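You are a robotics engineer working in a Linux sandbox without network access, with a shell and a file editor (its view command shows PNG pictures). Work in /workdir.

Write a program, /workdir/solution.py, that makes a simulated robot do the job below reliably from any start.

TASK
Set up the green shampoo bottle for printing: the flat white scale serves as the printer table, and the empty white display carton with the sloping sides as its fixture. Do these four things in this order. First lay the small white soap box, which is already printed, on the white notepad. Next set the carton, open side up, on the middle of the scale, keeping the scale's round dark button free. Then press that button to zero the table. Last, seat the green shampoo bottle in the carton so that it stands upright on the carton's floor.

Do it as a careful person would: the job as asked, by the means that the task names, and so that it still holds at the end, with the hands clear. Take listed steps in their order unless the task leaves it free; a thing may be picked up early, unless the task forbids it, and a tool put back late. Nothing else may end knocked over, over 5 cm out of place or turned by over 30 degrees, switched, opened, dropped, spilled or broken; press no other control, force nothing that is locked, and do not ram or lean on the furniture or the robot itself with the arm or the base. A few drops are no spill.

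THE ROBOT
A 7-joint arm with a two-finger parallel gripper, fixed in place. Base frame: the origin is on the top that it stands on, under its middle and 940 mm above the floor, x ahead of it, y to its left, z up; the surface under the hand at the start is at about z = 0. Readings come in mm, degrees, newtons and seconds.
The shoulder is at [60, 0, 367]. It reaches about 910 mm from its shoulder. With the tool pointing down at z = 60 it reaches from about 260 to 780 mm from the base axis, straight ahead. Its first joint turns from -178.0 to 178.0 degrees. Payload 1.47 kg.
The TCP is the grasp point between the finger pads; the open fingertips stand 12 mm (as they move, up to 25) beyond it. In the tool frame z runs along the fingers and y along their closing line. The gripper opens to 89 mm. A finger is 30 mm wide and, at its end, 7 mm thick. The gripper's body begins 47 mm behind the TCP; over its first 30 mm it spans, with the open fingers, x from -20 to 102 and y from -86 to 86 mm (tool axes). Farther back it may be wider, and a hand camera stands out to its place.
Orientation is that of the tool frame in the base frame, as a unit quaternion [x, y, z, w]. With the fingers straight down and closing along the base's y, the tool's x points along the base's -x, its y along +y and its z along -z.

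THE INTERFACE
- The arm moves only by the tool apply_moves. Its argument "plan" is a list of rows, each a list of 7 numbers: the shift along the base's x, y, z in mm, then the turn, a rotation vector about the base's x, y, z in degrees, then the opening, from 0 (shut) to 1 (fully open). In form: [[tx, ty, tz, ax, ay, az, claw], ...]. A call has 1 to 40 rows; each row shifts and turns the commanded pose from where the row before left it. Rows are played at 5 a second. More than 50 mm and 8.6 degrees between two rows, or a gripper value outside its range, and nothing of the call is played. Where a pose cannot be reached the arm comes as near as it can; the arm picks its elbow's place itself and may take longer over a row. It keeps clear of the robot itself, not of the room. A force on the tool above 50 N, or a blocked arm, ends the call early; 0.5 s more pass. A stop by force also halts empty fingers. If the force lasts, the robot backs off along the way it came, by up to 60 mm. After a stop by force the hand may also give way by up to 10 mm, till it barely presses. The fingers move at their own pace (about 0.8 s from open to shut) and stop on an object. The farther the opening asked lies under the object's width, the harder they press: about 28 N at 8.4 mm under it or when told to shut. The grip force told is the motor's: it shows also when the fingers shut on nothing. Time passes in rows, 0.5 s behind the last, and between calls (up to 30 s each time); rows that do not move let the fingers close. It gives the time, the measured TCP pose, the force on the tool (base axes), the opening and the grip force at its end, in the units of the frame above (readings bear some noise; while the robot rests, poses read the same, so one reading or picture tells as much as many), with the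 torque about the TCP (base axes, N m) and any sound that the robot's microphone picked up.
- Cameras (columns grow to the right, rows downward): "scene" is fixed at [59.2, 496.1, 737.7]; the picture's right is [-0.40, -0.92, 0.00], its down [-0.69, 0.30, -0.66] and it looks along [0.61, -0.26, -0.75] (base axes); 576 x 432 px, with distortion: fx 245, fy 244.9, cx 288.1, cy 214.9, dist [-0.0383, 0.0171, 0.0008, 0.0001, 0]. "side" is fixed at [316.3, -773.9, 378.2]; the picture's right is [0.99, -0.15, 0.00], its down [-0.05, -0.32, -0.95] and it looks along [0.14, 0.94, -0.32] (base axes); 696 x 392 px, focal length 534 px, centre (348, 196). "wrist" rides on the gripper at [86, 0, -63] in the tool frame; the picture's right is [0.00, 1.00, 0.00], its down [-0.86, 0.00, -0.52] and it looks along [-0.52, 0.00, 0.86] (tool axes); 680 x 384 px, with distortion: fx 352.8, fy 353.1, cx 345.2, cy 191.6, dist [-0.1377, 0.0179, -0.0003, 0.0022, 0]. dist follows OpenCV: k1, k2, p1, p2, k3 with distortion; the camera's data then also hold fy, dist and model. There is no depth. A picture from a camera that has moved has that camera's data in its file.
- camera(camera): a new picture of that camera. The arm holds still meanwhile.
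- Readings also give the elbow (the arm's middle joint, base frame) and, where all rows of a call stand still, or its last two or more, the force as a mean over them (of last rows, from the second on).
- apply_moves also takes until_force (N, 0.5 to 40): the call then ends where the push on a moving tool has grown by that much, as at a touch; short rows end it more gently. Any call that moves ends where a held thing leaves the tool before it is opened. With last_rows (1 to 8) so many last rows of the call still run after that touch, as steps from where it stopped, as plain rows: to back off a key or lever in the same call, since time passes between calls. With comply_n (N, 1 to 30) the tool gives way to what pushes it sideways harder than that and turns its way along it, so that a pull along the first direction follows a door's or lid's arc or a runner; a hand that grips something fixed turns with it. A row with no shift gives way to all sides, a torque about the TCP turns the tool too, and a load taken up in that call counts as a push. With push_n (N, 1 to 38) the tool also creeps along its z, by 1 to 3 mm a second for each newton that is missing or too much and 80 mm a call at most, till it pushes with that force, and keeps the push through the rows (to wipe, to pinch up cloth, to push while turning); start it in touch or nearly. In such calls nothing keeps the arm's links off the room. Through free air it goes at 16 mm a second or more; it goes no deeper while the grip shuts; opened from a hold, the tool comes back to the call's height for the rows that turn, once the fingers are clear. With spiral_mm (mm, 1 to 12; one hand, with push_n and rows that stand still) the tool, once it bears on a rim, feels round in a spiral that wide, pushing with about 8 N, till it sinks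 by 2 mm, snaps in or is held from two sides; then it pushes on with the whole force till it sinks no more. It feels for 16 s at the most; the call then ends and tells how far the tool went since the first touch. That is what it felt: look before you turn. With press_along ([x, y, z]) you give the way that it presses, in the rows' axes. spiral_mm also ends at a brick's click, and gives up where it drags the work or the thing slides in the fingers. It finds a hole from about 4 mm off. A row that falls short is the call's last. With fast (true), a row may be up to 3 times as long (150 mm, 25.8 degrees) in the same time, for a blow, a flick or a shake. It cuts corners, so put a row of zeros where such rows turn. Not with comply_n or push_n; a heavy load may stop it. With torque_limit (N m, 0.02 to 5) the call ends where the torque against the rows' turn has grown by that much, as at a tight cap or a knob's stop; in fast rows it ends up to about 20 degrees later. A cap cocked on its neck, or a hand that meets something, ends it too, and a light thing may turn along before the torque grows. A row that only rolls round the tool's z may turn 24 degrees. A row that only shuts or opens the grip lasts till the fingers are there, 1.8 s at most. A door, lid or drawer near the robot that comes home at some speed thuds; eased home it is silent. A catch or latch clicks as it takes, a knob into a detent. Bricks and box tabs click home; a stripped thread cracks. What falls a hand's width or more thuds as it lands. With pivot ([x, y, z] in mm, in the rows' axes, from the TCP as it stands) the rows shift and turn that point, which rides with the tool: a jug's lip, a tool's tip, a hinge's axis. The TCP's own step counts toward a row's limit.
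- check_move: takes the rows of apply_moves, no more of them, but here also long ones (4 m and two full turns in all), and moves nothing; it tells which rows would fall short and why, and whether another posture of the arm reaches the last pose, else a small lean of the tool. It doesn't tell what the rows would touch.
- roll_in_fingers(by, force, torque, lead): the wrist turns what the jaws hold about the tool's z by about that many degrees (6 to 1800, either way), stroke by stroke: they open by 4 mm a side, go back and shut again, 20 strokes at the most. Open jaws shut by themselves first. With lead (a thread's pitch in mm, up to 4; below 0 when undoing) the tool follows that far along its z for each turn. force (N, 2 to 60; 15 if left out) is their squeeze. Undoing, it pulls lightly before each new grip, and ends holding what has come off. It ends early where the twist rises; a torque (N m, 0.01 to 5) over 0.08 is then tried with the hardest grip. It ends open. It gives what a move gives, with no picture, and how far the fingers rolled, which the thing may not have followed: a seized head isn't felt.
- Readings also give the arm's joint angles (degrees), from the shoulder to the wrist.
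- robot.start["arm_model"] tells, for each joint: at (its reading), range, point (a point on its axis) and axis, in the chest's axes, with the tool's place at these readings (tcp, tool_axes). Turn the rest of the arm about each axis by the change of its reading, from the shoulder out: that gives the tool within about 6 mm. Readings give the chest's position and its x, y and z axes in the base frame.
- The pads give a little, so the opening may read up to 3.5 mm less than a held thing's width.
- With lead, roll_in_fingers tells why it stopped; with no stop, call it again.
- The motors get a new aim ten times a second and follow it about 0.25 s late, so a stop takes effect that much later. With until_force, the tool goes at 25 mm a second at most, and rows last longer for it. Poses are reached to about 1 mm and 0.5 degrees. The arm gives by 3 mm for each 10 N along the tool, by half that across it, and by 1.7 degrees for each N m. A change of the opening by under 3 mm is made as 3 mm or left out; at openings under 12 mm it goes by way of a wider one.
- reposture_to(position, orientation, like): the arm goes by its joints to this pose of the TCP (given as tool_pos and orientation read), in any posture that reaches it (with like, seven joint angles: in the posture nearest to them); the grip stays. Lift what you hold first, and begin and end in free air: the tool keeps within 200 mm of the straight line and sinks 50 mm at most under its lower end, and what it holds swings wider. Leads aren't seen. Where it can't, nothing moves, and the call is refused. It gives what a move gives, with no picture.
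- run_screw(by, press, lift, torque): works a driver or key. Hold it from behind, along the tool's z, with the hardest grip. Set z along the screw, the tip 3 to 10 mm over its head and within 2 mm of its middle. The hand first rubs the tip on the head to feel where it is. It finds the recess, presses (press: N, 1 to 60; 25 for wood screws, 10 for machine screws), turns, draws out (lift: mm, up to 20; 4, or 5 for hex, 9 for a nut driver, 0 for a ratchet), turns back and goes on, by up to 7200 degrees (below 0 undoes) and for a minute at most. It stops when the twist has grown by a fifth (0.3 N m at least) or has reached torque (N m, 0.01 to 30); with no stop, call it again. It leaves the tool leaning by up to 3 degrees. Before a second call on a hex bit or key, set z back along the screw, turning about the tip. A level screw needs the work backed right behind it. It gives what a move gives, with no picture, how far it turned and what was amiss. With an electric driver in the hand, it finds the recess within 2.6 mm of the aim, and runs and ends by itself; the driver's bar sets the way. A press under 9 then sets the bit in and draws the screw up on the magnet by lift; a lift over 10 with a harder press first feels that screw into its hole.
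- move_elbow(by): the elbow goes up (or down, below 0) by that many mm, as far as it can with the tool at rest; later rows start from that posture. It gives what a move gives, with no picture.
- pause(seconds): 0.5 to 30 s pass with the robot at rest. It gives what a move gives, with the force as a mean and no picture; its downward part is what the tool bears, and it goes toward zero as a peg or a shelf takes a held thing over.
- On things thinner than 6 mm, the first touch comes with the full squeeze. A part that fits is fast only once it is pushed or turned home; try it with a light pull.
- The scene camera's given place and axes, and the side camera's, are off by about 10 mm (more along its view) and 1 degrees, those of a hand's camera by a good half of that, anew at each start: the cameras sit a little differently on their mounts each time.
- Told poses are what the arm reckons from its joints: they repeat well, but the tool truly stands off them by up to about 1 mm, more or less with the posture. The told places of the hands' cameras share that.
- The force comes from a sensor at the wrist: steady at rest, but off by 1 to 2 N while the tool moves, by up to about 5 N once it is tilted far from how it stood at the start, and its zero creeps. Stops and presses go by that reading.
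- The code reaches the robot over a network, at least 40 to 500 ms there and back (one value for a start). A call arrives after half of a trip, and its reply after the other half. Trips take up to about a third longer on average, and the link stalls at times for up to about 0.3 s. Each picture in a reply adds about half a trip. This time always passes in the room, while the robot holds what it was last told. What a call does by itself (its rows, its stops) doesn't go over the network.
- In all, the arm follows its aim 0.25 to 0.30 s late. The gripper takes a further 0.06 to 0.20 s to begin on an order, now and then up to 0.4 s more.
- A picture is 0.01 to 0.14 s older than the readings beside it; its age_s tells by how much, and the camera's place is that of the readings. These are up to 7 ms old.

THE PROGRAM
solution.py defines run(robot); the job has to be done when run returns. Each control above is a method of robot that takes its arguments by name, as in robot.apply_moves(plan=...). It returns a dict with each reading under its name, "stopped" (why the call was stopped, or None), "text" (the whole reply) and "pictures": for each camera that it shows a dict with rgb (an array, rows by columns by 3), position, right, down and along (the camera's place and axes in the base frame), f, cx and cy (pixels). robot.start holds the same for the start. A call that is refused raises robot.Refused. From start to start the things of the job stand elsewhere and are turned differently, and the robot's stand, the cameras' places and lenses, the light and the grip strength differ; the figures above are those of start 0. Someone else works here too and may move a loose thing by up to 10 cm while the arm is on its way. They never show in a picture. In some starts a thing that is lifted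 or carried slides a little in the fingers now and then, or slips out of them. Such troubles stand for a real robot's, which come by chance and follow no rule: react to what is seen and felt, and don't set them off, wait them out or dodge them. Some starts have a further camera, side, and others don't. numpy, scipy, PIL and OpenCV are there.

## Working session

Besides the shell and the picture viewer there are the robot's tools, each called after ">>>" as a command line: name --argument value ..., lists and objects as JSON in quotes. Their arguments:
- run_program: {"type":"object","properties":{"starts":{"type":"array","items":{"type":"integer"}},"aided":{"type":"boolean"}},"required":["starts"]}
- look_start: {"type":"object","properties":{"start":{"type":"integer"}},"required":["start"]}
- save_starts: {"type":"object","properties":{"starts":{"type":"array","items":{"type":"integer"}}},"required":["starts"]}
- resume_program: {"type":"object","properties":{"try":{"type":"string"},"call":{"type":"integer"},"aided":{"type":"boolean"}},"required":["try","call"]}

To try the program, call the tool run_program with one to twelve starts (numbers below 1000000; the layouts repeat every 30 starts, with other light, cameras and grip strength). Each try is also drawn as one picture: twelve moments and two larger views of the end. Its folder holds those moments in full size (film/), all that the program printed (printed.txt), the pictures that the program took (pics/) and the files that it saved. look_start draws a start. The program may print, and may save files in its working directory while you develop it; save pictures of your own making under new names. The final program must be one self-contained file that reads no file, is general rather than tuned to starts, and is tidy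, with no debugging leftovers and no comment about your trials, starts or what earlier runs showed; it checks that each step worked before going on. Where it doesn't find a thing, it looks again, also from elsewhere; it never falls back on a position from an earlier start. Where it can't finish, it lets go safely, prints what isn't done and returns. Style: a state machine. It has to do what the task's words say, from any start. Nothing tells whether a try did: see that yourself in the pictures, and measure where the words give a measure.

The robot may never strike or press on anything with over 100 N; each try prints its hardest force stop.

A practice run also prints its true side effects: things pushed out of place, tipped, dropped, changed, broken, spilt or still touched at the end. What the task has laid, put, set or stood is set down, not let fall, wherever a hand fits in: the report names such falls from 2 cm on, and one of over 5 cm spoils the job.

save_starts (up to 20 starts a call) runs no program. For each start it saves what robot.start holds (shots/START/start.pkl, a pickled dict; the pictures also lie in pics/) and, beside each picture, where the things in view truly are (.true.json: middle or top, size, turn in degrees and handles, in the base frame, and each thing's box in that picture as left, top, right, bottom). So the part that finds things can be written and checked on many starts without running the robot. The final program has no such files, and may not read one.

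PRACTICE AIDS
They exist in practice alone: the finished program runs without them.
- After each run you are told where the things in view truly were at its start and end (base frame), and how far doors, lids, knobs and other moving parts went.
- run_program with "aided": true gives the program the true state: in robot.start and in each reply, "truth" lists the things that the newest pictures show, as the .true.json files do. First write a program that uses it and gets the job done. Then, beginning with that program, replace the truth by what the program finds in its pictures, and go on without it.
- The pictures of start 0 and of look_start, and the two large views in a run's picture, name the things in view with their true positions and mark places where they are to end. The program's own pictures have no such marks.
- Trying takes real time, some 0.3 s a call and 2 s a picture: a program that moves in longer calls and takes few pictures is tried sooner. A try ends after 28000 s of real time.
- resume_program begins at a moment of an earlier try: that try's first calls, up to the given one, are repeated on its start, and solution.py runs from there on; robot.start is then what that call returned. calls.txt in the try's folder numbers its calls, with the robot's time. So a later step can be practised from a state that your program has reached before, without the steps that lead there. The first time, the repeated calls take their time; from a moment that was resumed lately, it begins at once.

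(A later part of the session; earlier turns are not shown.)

```bash
cd /workdir && cat parts/4_vision.py
```

```text
# ---------------------------------------------------------------- seeing

def camera_pose(picture):
    pose = frame(picture["position"])
    axes = np.transpose([picture[axis] for axis in ("right", "down", "along")])
    pose[:3, :3] = Rotation.from_matrix(axes).as_matrix()
    return pose


def ramp(value, low, high):
    return np.clip((value - low) / (high - low), 0.0, 1.0)


def blurred(image, sigma):
    return cv2.GaussianBlur(image, (0, 0), sigma)


def gradients(image):
    return cv2.Sobel(image, -1, 1, 0), cv2.Sobel(image, -1, 0, 1)


class View:
    """One picture of the wrist camera, freed of its lens's distortion."""

    def __init__(self, picture, mount, tool, opening):
        self.told = camera_pose(picture)
        self.pose = self.told @ mount
        height, width = picture["rgb"].shape[:2]
        lens = np.array([(picture["f"], 0, picture["cx"]),
                         (0, picture.get("fy", picture["f"]), picture["cy"]), (0, 0, 1)])
        self.lens = lens + np.outer((0.1 * width, 0.1 * height, 0), (0, 0, 1))
        maps = cv2.initUndistortRectifyMap(lens, np.array(picture.get("dist", np.zeros(5)), float), None, self.lens,
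                                           (int(1.2 * width), int(1.2 * height)), cv2.CV_32FC1)
        self.rgb = cv2.remap(np.uint8(picture["rgb"]), *maps, cv2.INTER_LINEAR, borderMode=cv2.BORDER_REPLICATE)
        clear = cv2.remap(np.ones((height, width), np.uint8), *maps, cv2.INTER_NEAREST)
        for side in (-1, 1):
            finger = np.concatenate([lattice((-17, 17), side * (opening / 2 + np.array([-2, thickness])),
                                             [tip_length(opening) - back]) for back, thickness in ((-1, 9), (55, 14))])
            cv2.fillConvexPoly(clear, cv2.convexHull(self.project(transform(tool, finger)).astype(np.int32)), 0)
        self.clear = cv2.erode(clear, np.ones((7, 7), np.uint8), borderValue=0)
        self.images = {}

    @property
    def eye(self):
        return self.pose[:3, 3]

    def project(self, points):
        matrix = self.lens @ np.linalg.inv(self.pose)[:3]
        return cv2.perspectiveTransform(points.reshape(1, -1, 3), matrix).reshape(*points.shape[:-1], 2)

    @staticmethod
    def sample(image, pixels):
        """The image at pixels (rows, columns, 2); zero outside of it."""
        return np.float32(cv2.remap(image, np.float32(np.clip(pixels, -9, 9999)), None, cv2.INTER_LINEAR))

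    def shows(self, points):
        return (self.sample(self.clear, self.project(points)[None])[0] > 0) & (local(self.pose, points)[:, 2] > 30)

    def _edges(self, sigma):
        """Twice the angle of the edge through each pixel, as a vector of length 1 on a clear edge."""
        red, green, blue = cv2.split(blurred(np.float32(self.rgb), max(0.6 * sigma, 0.9)))
        xx = yy = xy = 0.0
        for channel in (red + green + blue, red - blue, 2 * green - red - blue):
            gx, gy = gradients(channel)
            grain = np.median((gx * gx + gy * gy)[::3, ::3][self.clear[::3, ::3] > 0]) + 0.1
            xx, yy, xy = xx + gx * gx / grain, yy + gy * gy / grain, xy + gx * gy / grain
        window = np.ones((2 * round(sigma) + 3,) * 2, np.uint8)
        strongest = cv2.dilate(xx + yy, window) + 12.0
        return 1.3 * blurred(np.dstack([yy - xx, -2 * xy]) * (self.clear / strongest)[..., None], 0.7 * sigma)

    def _tint(self, kind):
        """How plainly each pixel has the tint, from 0 to 1."""
        red, green, blue = cv2.split(np.log(blurred(np.float32(self.rgb), 1.2) + 8.0))
        clear, grey = self.clear > 0, (red + green + blue) / 3
        greenness, warmth = green - (red + blue) / 2, red - blue
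        greenness -= np.median(greenness[clear][::7])
        dark, light = map(float, np.percentile(grey[clear][::7], (10, 90)))
        warmth -= np.median(warmth[clear & (grey >= light)])
        tints = {"green": lambda: ramp(greenness, 0.04, 0.16),
                 "deep green": lambda: ramp(greenness, 0.15, 0.3) * ramp(warmth, -0.45, -0.25),
                 "olive": lambda: ramp(greenness, 0.06, 0.18) * ramp(warmth, -0.3, -0.12),
                 "red": lambda: ramp(warmth / 2 - greenness, 0.08, 0.35),
                 "blue": lambda: ramp(-warmth, 0.06, 0.18) * ramp(grey, dark + 0.3, dark + 0.6),
                 "dark": lambda: ramp(-grey, -dark - 1.0, -dark - 0.6),
                 "white": lambda: ramp(grey, dark + 0.4, dark + 0.8) * ramp(-np.abs(greenness), -0.12, -0.06)}
        return tints[kind]() * self.clear

    def image(self, kind, sigma):
        """The picture's evidence of one kind, in 255ths so that many can be kept."""
        if (kind, sigma) not in self.images:
            if kind == "edge":
                self.images[kind, sigma] = np.int16(255 * self._edges(sigma))
            elif sigma:
                self.images[kind, sigma] = blurred(self.image(kind, 0), 0.5 * sigma)
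            else:
                self.images[kind, sigma] = np.uint8(255 * self._tint(kind))
        return self.images[kind, sigma]

    def response(self, kind, points, directions, blur, distance):
        """How well the picture agrees with each cue point; `blur` is the leeway in mm at `distance`."""
        sigma = 1.4 ** round(np.log(max(blur * self.lens[0, 0] / distance, 1.0)) / np.log(1.4))
        pixels = self.project(points)
        found = self.sample(self.image(kind, sigma), pixels) / 255
        if kind != "edge":
            return found
        along = self.project(points + np.asarray(directions, points.dtype)) - pixels
        x, y = along[..., 0], along[..., 1]
        return (found[..., 0] * (x * x - y * y) + found[..., 1] * 2 * x * y) / (x * x + y * y + 1e-9)


class Match:
    """Rates poses of a shape near `pose` by the cues that the views should show of it."""

    def __init__(self, shape, pose, views, screens):
        self.parts, self.seen = [], 0.0         # seen: for each cue, how many full views of it there are
        for view in views:
            eye = local(pose, view.eye)
            cues = shape.form(pose).cues(eye)
            own = np.concatenate([cue.points[:, :3] for cue in cues])
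            points = transform(pose, own)
            visible = view.shows(points)
            if visible.any():
                visible &= ~shape.hidden(eye, own) & ~hidden_by(screens, view.eye, points)
            masks = np.split(visible, np.cumsum([len(cue.points) for cue in cues])[:-1])
            self.seen = self.seen + np.array([mask.mean() for mask in masks])
            self.parts += [(view, number, cue, cue.points[mask], np.linalg.norm(eye))
                           for number, (cue, mask) in enumerate(zip(cues, masks)) if mask.any()]
        weights = [cue.weight for cue in cues]
        self.cover = float(np.minimum(self.seen, 1.0) @ weights)
        self.full = max(float(np.minimum(self.seen / 0.3, 1.0) @ weights), 0.75)

    def __call__(self, poses, blur):
        total = np.zeros(len(poses))
        for view, number, cue, points, distance in self.parts:
            directions = points[:, 3:] @ poses[:, :3, :3].transpose(0, 2, 1) if cue.kind == "edge" else None
            found = view.response(cue.kind, transform(poses, points[:, :3]), directions, blur, distance)
            total += cue.weight * found.sum(axis=1) / len(cue.points) / max(self.seen[number], 0.3)
        return total / self.full


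FLAT, LEVEL, LOOSE = (0, 1, 5), (0, 1, 2, 5), (0, 1, 2, 3, 4)     # the ways in which a fit may move a thing


def fit(shape, pose, views, screens, freedom=FLAT, blurs=(4.0, 2.0)):
    """The best matching pose near `pose`, and its match."""
    freedom = [axis for axis in freedom if axis < 5 or len(shape.yaws) > 1]
    moves = np.array([move for move in product((0, -1, 1), repeat=len(freedom)) if np.count_nonzero(move) <= 2])
    steps = np.zeros((len(moves), 6))
    steps[:, freedom] = moves
    middle, lever = frame((0, 0, shape.size[2] / 2)), np.linalg.norm(shape.size) / 2.5
    for blur in blurs:
        match = Match(shape, pose, views, screens)
        for length in (0.6 * blur, 0.25 * blur):
            nudges = np.tile(np.eye(4), (len(steps), 1, 1))
            nudges[:, :3, :3] = Rotation.from_rotvec(length * steps[:, 3:] / lever).as_matrix()
            nudges = middle @ shifted(nudges, length * steps[:, :3]) @ np.linalg.inv(middle)
            for _ in range(10):
                best = np.argmax(match(pose @ nudges, blur))
                if best == 0:
                    break
                pose = pose @ nudges[best]
    return pose, float(Match(shape, pose, views, screens)(pose[None], 1.8)[0])


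def search(shape, views, centre, reach, count=4, cell=4.0):
    """The likeliest poses of the shape on the level of `centre`, within `reach` (x, y) of it."""
    rim = int(max(np.hypot(*transform(posture, shape.corners()).T[:2]).max() for posture in shape.postures) / cell) + 2
    xs, ys = (cell * np.arange(-(span // cell) - rim, span // cell + rim + 1) for span in reach)
    plane = centre + np.stack(np.broadcast_arrays(xs[None, :], ys[:, None], 0.0), axis=-1)
    rows, columns = len(ys) - 2 * rim, len(xs) - 2 * rim

    @cache
    def evidence(kind, height):
        points = np.float32(plane + (0, 0, height))
        directions = [(1, 0, 0), (0.7, 0.7, 0)] if kind == "edge" else [None]
        total, number = np.zeros((len(directions), *plane.shape[:2])), 0.6
        for view in views:
            above = view.eye[2] - centre[2] - height
            if above > 40:
                total += [view.response(kind, points, way, cell, 1.15 * above) for way in directions]
                number = number + view.sample(view.clear, view.project(points))
        return (total / number).astype(np.float32)

    turns = [frame(yaw=yaw) @ posture for posture, yaw in product(shape.postures, shape.yaws)]
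    best, best_turn = np.full((rows, columns), -np.inf, np.float32), np.zeros((rows, columns), int)
    for number, turn in enumerate(turns):
        total = np.zeros_like(best)
        for cue in shape.cues(local(turn, (0, 0, 1000))):
            weights = np.ones((len(cue.points), 1))
            if cue.kind == "edge":
                along = cue.points[:, 3:] @ turn[:2, :3].T
                angles = np.radians(2 * bearing(along))
                weights = np.c_[np.cos(angles), np.sin(angles)] * np.linalg.norm(along, axis=1, keepdims=True)
            for (x, y, z), shares in zip(transform(turn, cue.points[:, :3]), cue.weight / len(cue.points) * weights):
                i, j = rim + round(y / cell), rim + round(x / cell)
                for share, layer in zip(shares, evidence(cue.kind, 8 * (z // 8) + 3)):
                    cv2.scaleAdd(layer[i:i + rows, j:j + columns], share, total, total)
        best_turn[total > best] = number
        best = np.maximum(best, total)
    peaks = np.argwhere(best == cv2.dilate(best, np.ones((7, 7), np.uint8)))
    peaks = peaks[np.argsort(-best[tuple(peaks.T)])[:count]]
    return [shifted(turns[best_turn[i, j]], plane[rim + i, rim + j]) for i, j in peaks]


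def find_panel(views, base, spots):
    """The counter's back panel behind the spots: a dark face over a foot line, a light wall above its top edge.

    Returns a pose with x into the panel, or None."""
    along = np.linspace(-700, 700, 36)

    def panels(headings, distances):
        poses = np.array([frame(base, heading) @ frame((distance, 0, 0))
                          for heading, distance in product(headings, distances)])
        return poses[transform(np.linalg.inv(poses), spots)[..., 0].max(axis=1) < -10]

    def line(poses, kind, depth, height, blur=7.0):
        """How many points of a level line show the cue, and how many are in view."""
        points = np.float32(transform(poses, lattice([depth], along, [height])))
        found = seen = 0.0
        for view in views:
            shown = view.sample(view.clear, view.project(points)) * (local(view.pose, points)[..., 2] > 0)
            distance = max(view.eye[2] - height, 100.0) + 100.0
            found = found + (shown * view.response(kind, points, poses[:, None, :3, 1], blur, distance)).sum(axis=1)
            seen = seen + shown.sum(axis=1)
        return np.maximum(found, 0.0), seen

    poses = panels(np.arange(-120, 121, 1.5), np.arange(300, 950, 8))
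    top = line(poses, "edge", 0, PANEL_HEIGHT)[0] + line(poses, "edge", 20, PANEL_HEIGHT)[0]
    rating = np.sqrt(line(poses, "edge", 0, 0)[0] * top / 2)
    for kind, depth, height in (("dark", 0, 100), ("dark", 0, PANEL_HEIGHT - 50), ("white", 40, PANEL_HEIGHT + 50)):
        found, seen = line(poses, kind, depth, height)
        rating *= found / (seen + 3.0)
    pose = poses[np.argmax(rating)]
    heading, distance = bearing(pose[:3, 0]), np.linalg.norm(pose[:3, 3] - base)
    poses = panels(heading + np.arange(-3, 3.1, 0.25), distance + np.arange(-32, 15, 2))
    return poses[np.argmax(line(poses, "edge", 0, 0, 2.5)[0])] if rating.max() > 3.0 else None


def calibrate(views, scale, mount):
    """The camera's true seat against its told one, from how the scale shows in each view.

    Returns that correction and the scale's pose, or None if too few views agree."""
    corners = lattice((-85, 85), (-110, 110), [18])

    def unpack(x):
        seat = frame(x[:3])
        seat[:3, :3] = Rotation.from_rotvec(x[3:6], degrees=True).as_matrix()
        return seat, frame((x[6], x[7], 0.0), x[8])

    x = np.r_[mount[:3, 3], Rotation.from_matrix(mount[:3, :3]).as_rotvec(degrees=True), scale[:2, 3], bearing(scale[:3, 0])]
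    for reach in (24.0, 8.0, 0.0):
        sightings = []
        for view in views:
            if Match(SCALE, scale, [view], STAND).cover > 0.65:
                guess = search(SCALE, [view], scale[:3, 3], (reach, reach), count=1, cell=3.0)[0] if reach else scale
                pose, match = fit(SCALE, guess, [view], STAND, LEVEL, blurs=(3.0, 1.5, 0.8))
                if match > SCALE.convincing and apart(pose, scale)[1] < 8.0:
                    sightings.append((view, view.project(transform(pose, corners))))
        if len(sightings) < 2:
            return None

        def misfit(x):
            seat, pose = unpack(x)
            for view in views:
                view.pose = view.told @ seat
            gaps = [view.project(transform(pose, corners)) - pixels for view, pixels in sightings]
            return np.r_[np.ravel(gaps), x[:3] / 10.0, x[3:6] / 1.2]

        x = least_squares(misfit, x, loss="soft_l1", f_scale=0.7).x
        mount, scale = unpack(x)
    return mount, scale


def reads_zero(view, scale):
    """Whether the scale's display shows "0 g" in the view."""
    xs, ys = np.meshgrid(np.arange(-28, 28.1, 0.5), np.arange(-9, 9.6, 0.5))
    points = transform(scale, np.dstack([xs, ys, 0 * xs]) + SCALE.display)
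    ink = -view.sample(view.rgb, view.project(points)).mean(axis=2)
    zero = 4 * np.abs(np.hypot((xs + 9.7) / 3.9, (ys - 2.0) / 6.3) - 1)
    bowl = 4 * np.abs(np.hypot((xs - 8.3) / 3.8, (ys - 0.5) / 4.8) - 1)
    stem = np.hypot(xs - 12.3, np.maximum(np.abs(ys + 0.5) - 5.5, 0))
    tail = np.hypot(np.maximum(np.abs(xs - 8.5) - 2.5, 0), ys + 8)
    drawn = np.float32(np.exp(-(np.min([zero, bowl, stem, tail], axis=0) / 1.6) ** 2))
    ink, drawn = (image - blurred(image, 8) for image in (ink, drawn))
    return cv2.matchTemplate(ink, drawn[2:-2, 3:-3], cv2.TM_CCOEFF_NORMED).max() > 0.6


class Eyes:
    """Keeps the room up to date from the wrist camera's pictures."""

    AHEAD, ALL_ROUND = np.array([500.0, 0.0, 0.0]), (680.0, 880.0)      # a search of the whole counter
    NEARBY = (140.0, 140.0)
    ENOUGH_COVER = 0.45

    def __init__(self, mover, room, base):
        self.mover, self.room, self.base = mover, room, base
        self.mount = np.eye(4)

    def view(self):
        return View(self.mover.picture(), self.mount, self.mover.pose, self.mover.opening)

    def align(self, views, guess):
        """Find out how the camera sits, and with it where the scale is. Returns whether that worked."""
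        result = calibrate(views, guess, self.mount)
        if result:
            self.mount, self.room.poses[SCALE] = result
        for view in views:
            view.pose = view.told @ self.mount
        return result is not None

    def on_counter(self, pose):
        behind = self.room.panel is not None and local(self.room.panel, pose[:3, 3])[0] > 0
        return not behind and 150 < np.linalg.norm(pose[:3, 3] - self.base) < 1150

    def fitted(self, shape, views, guess):
        """The best resting pose near the guess and its match, which is 0 if too little of it is in view."""
        screens, results = self.room.screens(shape), []
        if shape.form(guess) is FALLEN_BOTTLE:
            results.append(fit(shape, guess, views, screens, LOOSE if len(views) > 1 else LOOSE[:3], (6.0, 3.0, 1.5)))
        else:
            at_an_edge = sum(apart(self.room.settled(shape, guess), self.room.settled(shape, guess, 20.0))) > 1.0
            for slack in (0.0, 20.0)[:1 + at_an_edge]:
                pose, _ = fit(shape, self.room.settled(shape, guess, slack), views, screens)
                results.append(fit(shape, self.room.settled(shape, pose, slack), views, screens, blurs=(2.0, 1.2)))
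        pose, match = max(results, key=lambda pair: pair[1])
        return pose, match * (Match(shape, pose, views, screens).cover >= self.ENOUGH_COVER)

    def candidates(self, shape, views, centre=AHEAD, reach=ALL_ROUND):
        """Convincing poses of the thing within `reach` of `centre`, with their matches, the best first."""
        guesses = [guess for guess in search(shape, views, centre, reach, count=12) if self.on_counter(guess)]
        found = [self.fitted(shape, views, guess) for guess in guesses[:3 if reach == self.NEARBY else 6]]
        return sorted((pair for pair in found if pair[1] >= shape.convincing), key=lambda pair: -pair[1])

    def find(self, shape, views):
        """Fix the thing's pose where it was or nearby. Returns whether it was found."""
        was = self.room[shape]
        pose, match = self.fitted(shape, views, was)
        for other, its_match in self.candidates(shape, views, was[:3, 3], self.NEARBY)[:1]:
            if its_match > match + (0.25 if match >= shape.convincing else 0.08):
                pose, match = other, its_match
        found = match >= 0.8 * shape.convincing
        if found:
            self.room.poses[shape] = pose
        return found

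    def missing(self, shape, views):
        """Whether the views take in the thing's place and do not show it there."""
        pose = self.room[shape]
        views = [view for view in views if angle_between(view.eye - pose[:3, 3], pose[:3, 2]) < 58]
        if not views:
            return False
        match = Match(shape, pose, views, self.room.screens(shape))
        return match.cover >= 0.6 and match(pose[None], 4.0)[0] < 0.5 * shape.convincing

    def unmoved(self, shape, view):
        """Whether the thing is still about where it was, as far as the view can tell."""
        was = self.room[shape]
        if not self.find(shape, [view]):
            return not self.missing(shape, [view])
        now, screens = self.room[shape], self.room.screens(shape)
        distance, angle = apart(was, now)
        if distance < 10.0 and angle < 8.0:
            self.room.poses[shape] = partway(was, now, 0.5)
            return True
        old, new = (Match(shape, pose, [view], screens)(pose[None], 3.0)[0] for pose in (was, now))
        if new < old + 0.12:
            self.room.poses[shape] = was
        return self.room[shape] is was

    def shows_zero(self, view):
        return reads_zero(view, self.fitted(SCALE, [view], self.room[SCALE])[0])

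    def glance(self, views, but):
        """Follow the other things in the views that have been moved."""
        for shape in list(self.room.poses):
            if shape is not but and self.missing(shape, views):
                self.find(shape, views)

    def take_stock(self, views):
        """Look over the whole counter for whatever is not yet known."""
        if SCALE not in self.room:
            guesses = search(SCALE, views, self.AHEAD, self.ALL_ROUND, cell=6.0)
            if not any(self.align(views, guess) for guess in guesses):
                return
        for shape in (SPRAYER, BOTTLE, CARTON, NOTEPAD, SOAP):
            if shape not in self.room:
                found = self.candidates(shape, views)
                if shape is SOAP:
                    found += self.candidates(shape, views, transform(self.room[SCALE], [SCALE.pan])[0], self.NEARBY)
                if found:
                    self.room.poses[shape] = max(found, key=lambda pair: pair[1])[0]
        if self.room.panel is None:
            spots = [self.room[shape][:3, 3] for shape in (SCALE, CARTON, BOTTLE) if shape in self.room]
            self.room.panel = find_panel(views, self.base, spots)
```

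```bash
cd /workdir && cat parts/5_plan.py
```

```text
# ---------------------------------------------------------------- planning

SIGHT = unit(np.array([0.0, -0.13, 1.0]))   # camera frame: the middle of what the fingers leave free
LIFT = 25.0     # a carried thing stays low, this far above whatever is under it


@dataclass
class Transfer:
    """How a thing gets to its place: by which grasp, to which pose in its support's frame."""
    grasp: Grasp
    seat: np.ndarray
    way_out: list       # from the grasp out to where the hand waits and looks


class Planner:
    """Chooses viewpoints, grasps and ways by simulating them in the room."""

    def __init__(self, arm, room, camera):
        self.arm, self.room, self.camera = arm, room, camera

    def gaps(self, poses, joints, opening, subject=None):
        """The least gap that the hand and the arm leave at each pose.

        The hand may come close to the `subject` that it works on, and its fingers to the ground."""
        obstacles = self.room.obstacles(but=subject)
        fingers = placed_balls(poses, finger_balls(opening))
        ground = clearance(fingers, self.room.ground())
        if subject is not None:
            ground = np.where(ground < 2.0, -np.inf, np.inf)
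        return np.min([ground, clearance(fingers, obstacles + STAND),
                       clearance(placed_balls(poses, body_balls(opening)), obstacles + STAND + [CLUTTER]),
                       clearance(self.arm.link_balls(joints), obstacles + [CLUTTER])], axis=0)

    def rate(self, poses, opening, subject=None, least=0.5, wanted=25.0):
        """Postures for the poses and what each costs in closeness and strain (inf: no good)."""
        joints, spare = self.arm.posture(poses)
        gaps = self.gaps(poses, joints, opening, subject)
        cost = 1.5 * np.maximum(wanted - gaps, 0) + 0.7 * np.maximum(20 - spare, 0) + 0.04 * np.abs(joints[:, 4])
        return joints, np.where((spare >= 0) & (gaps >= least), cost, np.inf)

    def simulate(self, joints, poses, opening, subject=None):
        """The gaps along the way through the poses; they are -inf where the arm can't follow."""
        way = resample(poses, 20.0, 5.0)
        postures, spare = self.arm.track(joints, way)
        able = spare >= min(0.0, self.arm.spare(joints)) - 3.0
        return np.where(able, self.gaps(way, postures, opening, subject), -np.inf)

    def drawn_in(self, pose, height):
        """The pose raised to `height` and brought toward the base, where there is room to turn."""
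        outward = (pose[:3, 3] - self.arm.base) * (1, 1, 0)
        radius, rise = np.linalg.norm(outward), max(height - pose[2, 3], 0.0)
        change = max(340 - radius, 0.0) - min(max(radius - 430, 0.0), 1.2 * rise)
        return shifted(pose, change * outward / radius + (0, 0, rise))

    def free_way(self, start, joints, goal, opening):
        """A way for the empty hand, as direct as the room allows, or None."""
        ends = np.array([start, goal])
        end_gaps = self.gaps(ends, np.array([joints, self.arm.posture(ends)[0][1]]), opening)
        wanted, best = min(35.0, end_gaps.min() - 3.0), (-np.inf, None)
        ways = [[goal]] if apart(start, goal)[1] < 40 else []
        for height in (None, 260, 340, 420, 500):
            first, last = (pose if height is None else self.drawn_in(pose, height) for pose in ends)
            (target,), (spare,) = self.arm.posture(last[None])
            if spare > -10:
                begin = self.arm.track(joints, resample([start, first], 20.0, 5.0))[0][-1]
                ways.append([first, *self.arm.forward(np.linspace(begin, target, 16)[1:-1])[0], last, goal])
        for way in ways:
            gap = self.simulate(joints, [start, *way], opening).min()
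            if gap >= wanted:
                return way
            best = max(best, (gap, way), key=lambda pair: pair[0])
        return best[1] if best[0] >= min(8.0, wanted - 2.0) else None

    def swing_is_clear(self, joints, others, opening):
        """Whether the arm has room to change from one posture to the other."""
        postures = np.linspace(joints, others, 9)
        return self.gaps(self.arm.forward(postures)[0], postures, opening).min() > 20.0

    def viewpoints(self, joints, target, distance, shape, eyes=(), slant=15.0):
        """Tool poses that show the point `target` of a thing, the best first, unlike the views from `eyes`."""
        sight = self.camera[:3, :3] @ SIGHT
        poses, costs = [], []
        for heading, tilt, stretch in product(range(0, 360, 15), (-15, 0, 12, 24, 36, 48, 60, 72), (1.0, 1.25, 1.6)):
            pose = hand((0, 0, 0), heading, tilt)
            ray = pose[:3, :3] @ sight
            alike = sum(max(30 - angle_between(ray, target - eye), 0.0) for eye in eyes)
            poses.append(shifted(pose, target - stretch * distance * ray - pose[:3, :3] @ self.camera[:3, 3]))
            costs.append(0.7 * abs(angle_between(ray, np.array([0, 0, -1])) - slant) + 60 * (stretch - 1) + 2 * alike)
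        poses = np.array(poses)
        postures, strain = self.rate(poses, FULL_OPENING, least=25.0, wanted=60.0)
        sprawl = np.maximum(postures[:, [1, 5]] - (45, 95), 0).sum(axis=1)
        costs = np.array(costs) + 0.5 * strain + sprawl + 0.12 * np.abs(postures - joints).max(axis=1)
        chosen = np.argsort(costs)[:40]
        around = target + np.array([(0, 0, 0), (45, 0, 0), (-45, 0, 0), (0, 45, 0), (0, -45, 0)])
        screens = self.room.screens(shape)
        for i in chosen:
            eye = (poses[i] @ self.camera)[:3, 3]
            costs[i] += 25 * hidden_by(screens, eye, around, 20.0).sum()
        return [poses[i] for i in sorted(chosen, key=costs.__getitem__)[:8] if np.isfinite(costs[i])]

    def way_out(self, pose, joints, opening, subject, target):
        """A way from `pose` at the subject out into free air that keeps the point `target` in view, or None."""
        back, up, ahead = -pose[:3, 2], np.array([0.0, 0.0, 1.0]), unit(pose[:3, 0] * (1, 1, 0))
        outward = unit((pose[:3, 3] - self.arm.base) * (1, 1, 0))
        away = -outward if self.room.panel is None else -self.room.panel[:3, 0]
        clear = shifted(pose, 48 * unit(back + up))
        hovers, costs = [], []
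        for lean in (0 * up, 0.8 * outward, 1.8 * outward, -0.8 * outward, 0.8 * away):
            for reach in (-1.0, -0.5, 0.0, 0.5, 1.0, 2.0):
                hovers.append(shifted(clear, 77 * unit(up + reach * ahead + lean)))
                aside = angle_between(local(hovers[-1] @ self.camera, target), SIGHT)
                costs.append(max(aside - 5, 0) + 4 * abs(reach) + 6 * np.linalg.norm(lean))
        costs = costs + 0.5 * self.rate(np.array(hovers), opening, least=8.0, wanted=30.0)[1]
        for i in np.argsort(costs)[:8]:
            way = [pose, clear, hovers[i]]
            if (np.isfinite(costs[i]) and self.simulate(joints, way, opening, subject).min() >= 0.0
                    and self.simulate(joints, way, opening)[-4:].min() >= 0.0):
                return way[1:]
        return None

    def ground_tracks(self, held, start, end):
        """Ways of the tool from `start` to `end` that differ in their curve and in when the hand turns."""
        (first, last), _ = self.arm.posture(np.array([start, end]))
        expected = (last[0] - first[0]) - (last[6] - first[6])
        turn = expected + wrap(bearing(end[:3, 1]) - bearing(start[:3, 1]) - expected)
        pitch = Rotation.from_matrix((frame(yaw=turn) @ start)[:3, :3].T @ end[:3, :3]).as_rotvec()
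        source, line = (start @ held)[:3, 3], (end @ held - start @ held)[:3, 3]
        across = unit(np.cross(line, (0, 0, 1.0)))
        for bulge, (early, late) in product((0, 45, -45, 90, -90, 140, -140), ((0.2, 0.85), (0.5, 1.0), (0.0, 0.5))):
            track = []
            for share in np.linspace(0.0, 1.0, 31):
                done = ramp(share, early, late)
                pose = frame(yaw=done * turn) @ start
                pose[:3, :3] = pose[:3, :3] @ Rotation.from_rotvec(done * pitch).as_matrix()
                spot = source + share * line + bulge * np.sin(np.pi * share) * across
                track.append(shifted(pose, spot - (pose @ held)[:3, 3]))
            yield np.array(track), abs(bulge)

    def carry_ways(self, shape, grasp, start, joints, end):
        """Clear ways of the loaded tool from `start` to just above `end`, the lowest first."""
        held = np.linalg.inv(grasp.pose)
        load = placed_balls(held, shape.balls)
        balls = np.r_[hand_balls(grasp.width), load, placed_balls(shifted(held, -shape.sag * held[:3, 2]), shape.balls)]
        solids = self.room.obstacles(but=shape) + self.room.ground() + STAND
        lifted = shifted(np.array([start, end]), (0, 0, LIFT))
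        end_gaps = gaps_to(placed_balls(lifted, balls), solids)
        ways = []
        for track, bulge in self.ground_tracks(held, start, end):
            from_ends = np.linalg.norm((track @ held)[:, None, :2, 3] - (lifted @ held)[:, :2, 3], axis=-1)
            wanted = np.minimum((end_gaps[:, None] + 0.25 * from_ends).min(axis=-1) - 1.0, 10.0)
            track = shifted(track, np.outer((placed_balls(track, load) @ (0, 0, 1, -1)).min(axis=1), (0, 0, -1)))
            heights = np.full(len(track), np.inf)
            for height in np.arange(CLUTTER_HEIGHT + 10.0 if bulge else LIFT, 225.0, 9.0):
                rest = np.flatnonzero(np.isinf(heights))
                if len(rest):
                    gaps = gaps_to(placed_balls(shifted(track[rest], (0, 0, height)), balls), solids)
                    heights[rest[(gaps >= wanted[:, rest]).all(axis=0)]] = height
            if np.isfinite(heights).all():
                marks = np.arange(len(track))
                heights = (maximum_filter1d(heights, 3) - 14.0 * np.abs(marks[:, None] - marks)).max(axis=1)
                ways.append((heights.max() + heights.mean() + 0.12 * bulge, shifted(track, np.outer(heights, (0, 0, 1)))))
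        for _, way in sorted(ways, key=lambda pair: pair[0])[:10]:
            if self.simulate(joints, [start, *way, end], grasp.width, shape).min() >= 0.0:
                yield list(way)

    def transfers(self, shape, support, seats, joints, shunned=()):
        """Workable ways to bring the thing to one of the seats in the frame `support`, the best first.

        Grasps near the `shunned` tool poses come last."""
        here = self.room[shape]
        grasps = [grasp for grasp in shape.grasps()
                  if clearance(placed_balls(grasp.pose, hand_balls(grasp.opening)), shape.solids) >= 4.0]
        starts = here @ np.array([grasp.pose for grasp in grasps])
        opening = grasps[0].opening
        picks, pick_costs = self.rate(starts, opening, shape)
        pick_costs += [grasp.cost for grasp in grasps] + 0.03 * np.abs(picks - joints).max(axis=1)
        pick_costs += [sum(max(60 - sum(apart(start, pose)), 0) for pose in shunned) for start in starts]
        pairs = [(i, seat, cost) for i in np.argsort(pick_costs)[:60] if np.isfinite(pick_costs[i])
                 for seat, cost in seats]
        if not pairs:
            return
        ends = np.array([support @ seat @ grasps[i].pose for i, seat, _ in pairs])
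        drops, costs = self.rate(ends, grasps[0].release, shape)
        costs += [pick_costs[i] + cost + 0.06 * np.abs(drop - picks[i]).max() for (i, _, cost), drop in zip(pairs, drops)]
        ways_out, tried = {}, Counter()
        for k in np.argsort(costs):
            i, seat, _ = pairs[k]
            if np.isinf(costs[k]) or tried.total() >= 40:
                return
            if i not in ways_out:
                ways_out[i] = self.way_out(starts[i], picks[i], opening, shape, shape.middle(here))
            if ways_out[i] is not None and tried[i] < 5:
                tried[i] += 1
                if any(self.carry_ways(shape, grasps[i], starts[i], picks[i], ends[k])):
                    yield Transfer(grasps[i], seat, ways_out[i])

    def presses(self, joints):
        """Poses of the shut hand that just touch the scale's button, each with its way out."""
        button = transform(self.room[SCALE], [SCALE.button])[0]
        poses, costs = [], []
        for heading, tilt in product(range(0, 360, 15), (0, -12, 12, -24, 24, 36)):
            pose = hand((0, 0, 0), heading, tilt)
            contact = (-12.0 * np.sign(tilt), 0.0, tip_length(0.0))
            poses.append(shifted(pose, button - pose[:3, :3] @ contact))
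            costs.append(abs(tilt) + 8.0 * (tilt != 0))
        postures, strain = self.rate(shifted(np.array(poses), (0, 0, 2)), 0.0, SCALE)
        costs = np.array(costs) + strain + 0.05 * np.abs(postures - joints).max(axis=1)
        for i in np.argsort(costs)[:20]:
            way = self.way_out(poses[i], postures[i], 0.0, SCALE, button) if np.isfinite(costs[i]) else None
            if way is not None:
                yield poses[i], way
```

```bash
cd /workdir && cat parts/6_job.py
```

```text
# ---------------------------------------------------------------- the job

STEPS = {SOAP: "lay the soap box on the notepad",
         CARTON: "set the carton on the middle of the scale",
         SCALE: "press the scale's button",
         BOTTLE: "seat the shampoo bottle in the carton"}
NEEDED = (SCALE, NOTEPAD, SOAP, CARTON, BOTTLE)
TRIES_PER_STEP = 9
MOST_SETBACKS = 30
DEEPEST_SAG = 36.0      # a thing that has sunk farther than this is out of the fingers

# Each sweep looks round from rings about the base: the hand's radius, height, tilt and bearings.
SWEEPS = (((425, 700, 44, (-68, -34, 0, 34, 68)), (400, 500, 19, (80, 40, 0, -40, -80))),
          ((425, 760, 52, (-72, -44, -15, 15, 44, 72)), (420, 560, 30, (76, 52, 18, -18, -52, -76))))


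class State(Enum):
    SURVEY = auto()
    CHOOSE = auto()
    PLAN = auto()
    APPROACH = auto()
    GRASP = auto()
    CARRY = auto()
    SET_DOWN = auto()
    CHECK = auto()
    ZERO = auto()
    REVIEW = auto()
    RECOVER = auto()
    RETIRE = auto()
    END = auto()


class Job:
    """The state machine. Each state is a method that returns the next state or raises a Setback."""

    def __init__(self, robot):
        self.refused = robot.Refused
        self.mover, self.arm, self.room = Mover(robot), Arm(robot.start), Room()
        camera = np.linalg.inv(self.mover.pose) @ camera_pose(robot.start["pictures"]["wrist"])
        self.planner = Planner(self.arm, self.room, camera)
        self.eyes = Eyes(self.mover, self.room, self.arm.base)
        self.done, self.tries, self.setbacks = set(), Counter(), 0
        self.placed = set()         # the things that the hand has set down at their seats
        self.subject = None         # the thing that the step in hand is about
        self.transfer = None
        self.bottles_place = None   # where the bottle stood, and is parked if it is in the way
        self.parking = False
        self.engaged = False        # whether the hand is down at the subject
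        self.holding = False
        self.trail = []             # the way that the held thing came
        self.shunned = []           # grasps that came to nothing in this step

    def run(self):
        state = State.SURVEY
        while state is not State.END:
            try:
                state = getattr(self, state.name.lower())()
            except (Setback, self.refused) as setback:
                print(f"{state.name}: {setback}")
                self.setbacks += 1
                state = State.RECOVER if self.setbacks < MOST_SETBACKS else State.RETIRE

    # ---- states

    def survey(self):
        for rings in SWEEPS:
            views = self.sweep(rings)
            self.eyes.take_stock(views)
            if all(shape in self.room for shape in (*NEEDED, SPRAYER)) and self.room.panel is not None:
                break
        lacking = [shape.name for shape in NEEDED if shape not in self.room]
        if lacking:
            raise Setback("not found: " + ", ".join(lacking))
        close = self.locate(SCALE)
        self.eyes.align(views + close, self.room[SCALE])
        return State.CHOOSE

    def choose(self):
        if any(shape not in self.room for shape in NEEDED):
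            self.tries[State.SURVEY] += 1
            return State.SURVEY if self.tries[State.SURVEY] < 2 else State.RETIRE
        self.drop_undone()
        self.subject = next((shape for shape in STEPS if shape not in self.done), None)
        if self.subject is None:
            return State.REVIEW
        bottle_is_up = self.bottles_place is not None and self.room[BOTTLE][2, 3] > CARTON.floor / 2
        self.parking = bottle_is_up and self.subject in (CARTON, SCALE)
        if self.parking:
            self.subject = BOTTLE
        self.tries[self.subject] += 1
        if self.tries[self.subject] > TRIES_PER_STEP:
            return State.RETIRE
        return State.ZERO if self.subject is SCALE else State.PLAN

    def plan(self):
        shape = self.subject
        self.locate(shape.support)
        self.locate(shape)
        if shape in self.placed and not self.parking and self.room.misfit(shape) <= 1.0:
            self.done.add(shape)
            return State.CHOOSE
        support, seats = self.destination(), shape.seats()
        if shape is CARTON:     # its low front is the bottle's way in
            toward = unit(self.room[BOTTLE][:3, 3] - support[:3, 3])
            seats = [(seat, cost + 15.0 * (support @ seat)[:3, 1] @ toward) for seat, cost in seats]
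        self.transfer = next(self.planner.transfers(shape, support, seats, self.mover.joints, self.shunned), None)
        if self.transfer is None:
            self.tries[shape] += 3
            raise Setback(f"no way to bring the {shape} to the {shape.support}")
        return State.APPROACH

    def approach(self):
        near, hover = self.transfer.way_out
        self.shunned.append(self.at_subject())
        if not self.travel(hover, self.transfer.grasp.opening):
            raise Setback(f"no clear way to the {self.subject}")
        self.confirm(self.subject)
        self.engaged = True
        self.mover.go([near], mm=25)
        self.confirm(self.subject)
        self.mover.go([self.at_subject()], mm=8, until_force=8)
        return State.GRASP

    def grasp(self):
        self.mover.set_grip(0.0)
        if not self.grips():
            raise Setback(f"the fingers did not close on the {self.subject}")
        if self.subject is BOTTLE and self.bottles_place is None:
            self.bottles_place = self.room[BOTTLE]
        self.placed.discard(self.subject)
        self.holding, self.trail = True, [self.mover.aim]
        return State.CARRY

    def carry(self):
        shape, mover = self.subject, self.mover
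        ways = self.planner.carry_ways(shape, self.transfer.grasp, mover.aim, mover.joints, self.at_seat())
        way = next(filter(mover.allows, ways), None)
        if way is None:
            raise Setback(f"no way to carry the {shape}")
        self.trail += way
        mover.go(way[:1], mm=12)
        mover.go(way, mm=20, degrees=5)
        self.check_grip()
        if not self.eyes.unmoved(shape.support, self.eyes.view()):
            raise Setback(f"the {shape.support} has been moved")
        return State.SET_DOWN

    def set_down(self):
        height = self.lower(self.at_seat())
        self.check_grip()
        if height > DEEPEST_SAG:
            raise Setback(f"something is under the {self.subject}")
        self.release()
        self.placed.add(self.subject)
        self.withdraw()
        return State.CHECK

    def check(self):
        shape = self.subject
        views = self.locate(shape)
        self.eyes.find(shape.support, views)
        if not self.parking:
            if self.room.misfit(shape) > 1.0:
                raise Setback(f"the {shape} does not sit well on the {shape.support}")
            self.done.add(shape)
        self.shunned.clear()
        return State.CHOOSE

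    def zero(self):
        mover = self.mover
        if self.tries[SCALE] > 1:
            self.locate(SCALE)
        touch, way = next(self.planner.presses(mover.joints), (None, None))
        if touch is None or not self.travel(way[-1], 0.0):
            raise Setback("no clear way to the scale's button")
        in_scale = np.linalg.inv(self.room[SCALE]) @ touch
        self.confirm(SCALE)
        touch = self.room[SCALE] @ in_scale
        self.engaged = True
        mover.go([way[0], shifted(touch, (0, 0, 8))], mm=15)
        mover.follow([shifted(touch, (0, 0, -9))], mm=1.2, until_force=min(6 + 3 * self.tries[SCALE], 18))
        mover.go([shifted(touch, (0, 0, 8)), *way], mm=15)
        self.engaged = False
        if not self.shows_zero():
            raise Setback("the scale does not show zero")
        self.done.add(SCALE)
        return State.CHOOSE

    def review(self):
        for shape in (SOAP, CARTON):
            views = self.locate(shape)
            self.eyes.find(shape.support, views)
        self.eyes.find(BOTTLE, views)
        self.drop_undone()
        return State.RETIRE if len(self.done) == len(STEPS) else State.CHOOSE

    def recover(self):
        self.let_go()
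        return State.CHOOSE

    def retire(self):
        """Take the hand well clear, and tell how the job stands."""
        try:
            self.let_go()
            self.travel(self.arm.outlook(400, 460, 10, bearing(self.mover.aim[:3, 3] - self.arm.base)))
        except (Setback, self.refused) as setback:
            print(f"{State.RETIRE.name}: {setback}")
        undone = [words for shape, words in STEPS.items() if shape not in self.done]
        print("Not done: " + "; ".join(undone) + "." if undone else "Done.")
        return State.END

    # ---- what holds

    def drop_undone(self):
        """Take back the steps that no longer hold; a carton that is set anew is zeroed anew."""
        self.done -= {shape for shape in self.done if shape.support and self.room.misfit(shape) > 1.7}
        if CARTON not in self.done:
            self.done -= {SCALE, BOTTLE}

    def grips(self):
        width = self.transfer.grasp.width
        return max(width - 5.0, 0.4 * width) < self.mover.opening < width + 5.0

    def check_grip(self):
        self.note_load()
        if not self.grips():
            raise Setback(f"the {self.subject} has slipped out")

    def shows_zero(self):
        display, views = transform(self.room[SCALE], [SCALE.display])[0], [self.eyes.view()]
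        while not self.eyes.shows_zero(views[-1]):
            if len(views) == 3:
                return False
            views.append(self.look(SCALE, display, 250, views))
        return True

    # ---- looking

    def sweep(self, rings):
        mover = self.mover
        if mover.aim[2, 3] < 420:
            raised = shifted(mover.aim, (0, 0, min(430 - mover.aim[2, 3], 200)))
            mover.follow([raised, self.planner.drawn_in(raised, 520)])
        side, views = np.copysign(1, -bearing(mover.aim[:3, 3] - self.arm.base)), []
        for radius, height, tilt, bearings in rings:
            for heading in side * np.array(bearings):
                if self.travel(self.arm.outlook(radius, height, tilt, heading)):
                    views.append(self.eyes.view())
        if not views:
            raise Setback("no place from which to look round")
        return views

    def look(self, shape, target, distance, earlier=()):
        """A view of a point of the thing, from elsewhere than the earlier views."""
        eyes, slant = [view.eye for view in earlier], 30.0 if shape is BOTTLE or earlier else 15.0
        for pose in self.planner.viewpoints(self.mover.joints, target, distance, shape, eyes, slant):
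            if self.travel(pose):
                return self.eyes.view()
        raise Setback(f"no place from which to see the {shape}")

    def inspect(self, shape):
        """Fix the thing's pose from two close views, trying further ones if need be. Returns them, or None."""
        views = []
        for distance in (330, 330, 420, 420):
            aimed = shape.middle(self.room[shape])
            views.append(self.look(shape, aimed, distance, views))
            found = self.eyes.find(shape, views[-2:])
            if found and len(views) > 1 and np.linalg.norm(shape.middle(self.room[shape]) - aimed) < 25:
                self.eyes.glance(views[-2:], but=shape)
                return views[-2:]
        return None

    def locate(self, shape):
        """Inspect the thing where it was last seen; if it is not there, search the whole counter."""
        views, last_seen = self.inspect(shape), self.room[shape]
        for rings in SWEEPS:
            for pose, _ in [] if views else self.eyes.candidates(shape, self.sweep(rings))[:2]:
                self.room.poses[shape] = pose
                views = self.inspect(shape)
                if views:
                    break
        if not views:
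            self.room.poses[shape] = last_seen
            self.tries[self.subject] += 3
            raise Setback(f"the {shape} is not to be found")
        return views

    def confirm(self, shape):
        view = self.eyes.view()
        if not self.eyes.unmoved(shape, view):
            raise Setback(f"the {shape} has been moved")

    # ---- moving

    def at_subject(self):
        return self.room[self.subject] @ self.transfer.grasp.pose

    def destination(self):
        """The frame in which the subject's seats lie."""
        if self.parking:
            return shifted(self.bottles_place, (0, 0, -CARTON.floor))
        return self.room[self.subject.support]

    def at_seat(self):
        return self.destination() @ self.transfer.seat @ self.transfer.grasp.pose

    def note_load(self):
        self.room.poses[self.subject] = self.mover.pose @ np.linalg.inv(self.transfer.grasp.pose)

    def travel(self, goal, opening=FULL_OPENING):
        """Go to the goal through free air and mend the arm's posture there. Returns whether there was a way."""
        mover = self.mover
        way = self.planner.free_way(mover.aim, mover.joints, goal, max(opening, mover.opening))
        if way is None:
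            return False
        mover.grip = opening
        mover.go(way)
        (planned,), _ = self.arm.posture(goal[None])
        if np.abs(planned - mover.joints).max() > 25:
            if self.planner.swing_is_clear(mover.joints, planned, opening):
                mover.take_posture(planned)
            else:
                mover.raise_elbow()
        return True

    def lower(self, end):
        """Lower the held thing until it is felt to stand. Returns how far above `end` the tool then is."""
        mover, touch = self.mover, self.subject.touch
        mover.follow([shifted(end, (0, 0, 12))], mm=5, until_force=touch)
        for _ in range(4):      # an early touch counts only once it is felt again
            before = mover.pose[2, 3]
            if not self.grips():
                break
            mover.follow([shifted(end, (0, 0, -24))], mm=2, until_force=touch)
            if mover.pose[2, 3] < end[2, 3] + 4.0 or mover.pose[2, 3] > before - 2.0:
                break
        return mover.pose[2, 3] - end[2, 3]

    def release(self):
        self.note_load()
        self.room.poses[self.subject] = self.room.settled(self.subject, self.room[self.subject])
        if self.grips():
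            self.mover.set_grip(self.transfer.grasp.release)
        self.holding = False

    def withdraw(self):
        mover, shape = self.mover, self.subject
        way = self.planner.way_out(mover.aim, mover.joints, mover.opening, shape, shape.middle(self.room[shape]))
        mover.go(way or [shifted(mover.aim, 90 * unit((0, 0, 1) - mover.aim[:3, 2]))], mm=20)
        self.engaged = False

    def let_go(self):
        """Put a held thing back where it came from, and take the hand away."""
        mover = self.mover
        if self.holding and self.grips():
            reached = int(np.argmin([sum(apart(pose, mover.aim)) for pose in self.trail]))
            if reached:
                mover.follow(self.trail[reached:0:-1], mm=20, degrees=5)
            self.lower(shifted(mover.aim, (0, 0, self.trail[0][2, 3] - mover.aim[2, 3])))
        if self.holding:
            self.release()
        elif self.engaged and self.subject is not SCALE and mover.grip == 0.0:
            mover.set_grip(self.transfer.grasp.opening)
        if self.engaged:
            self.withdraw()


def run(robot):
    Job(robot).run()
```

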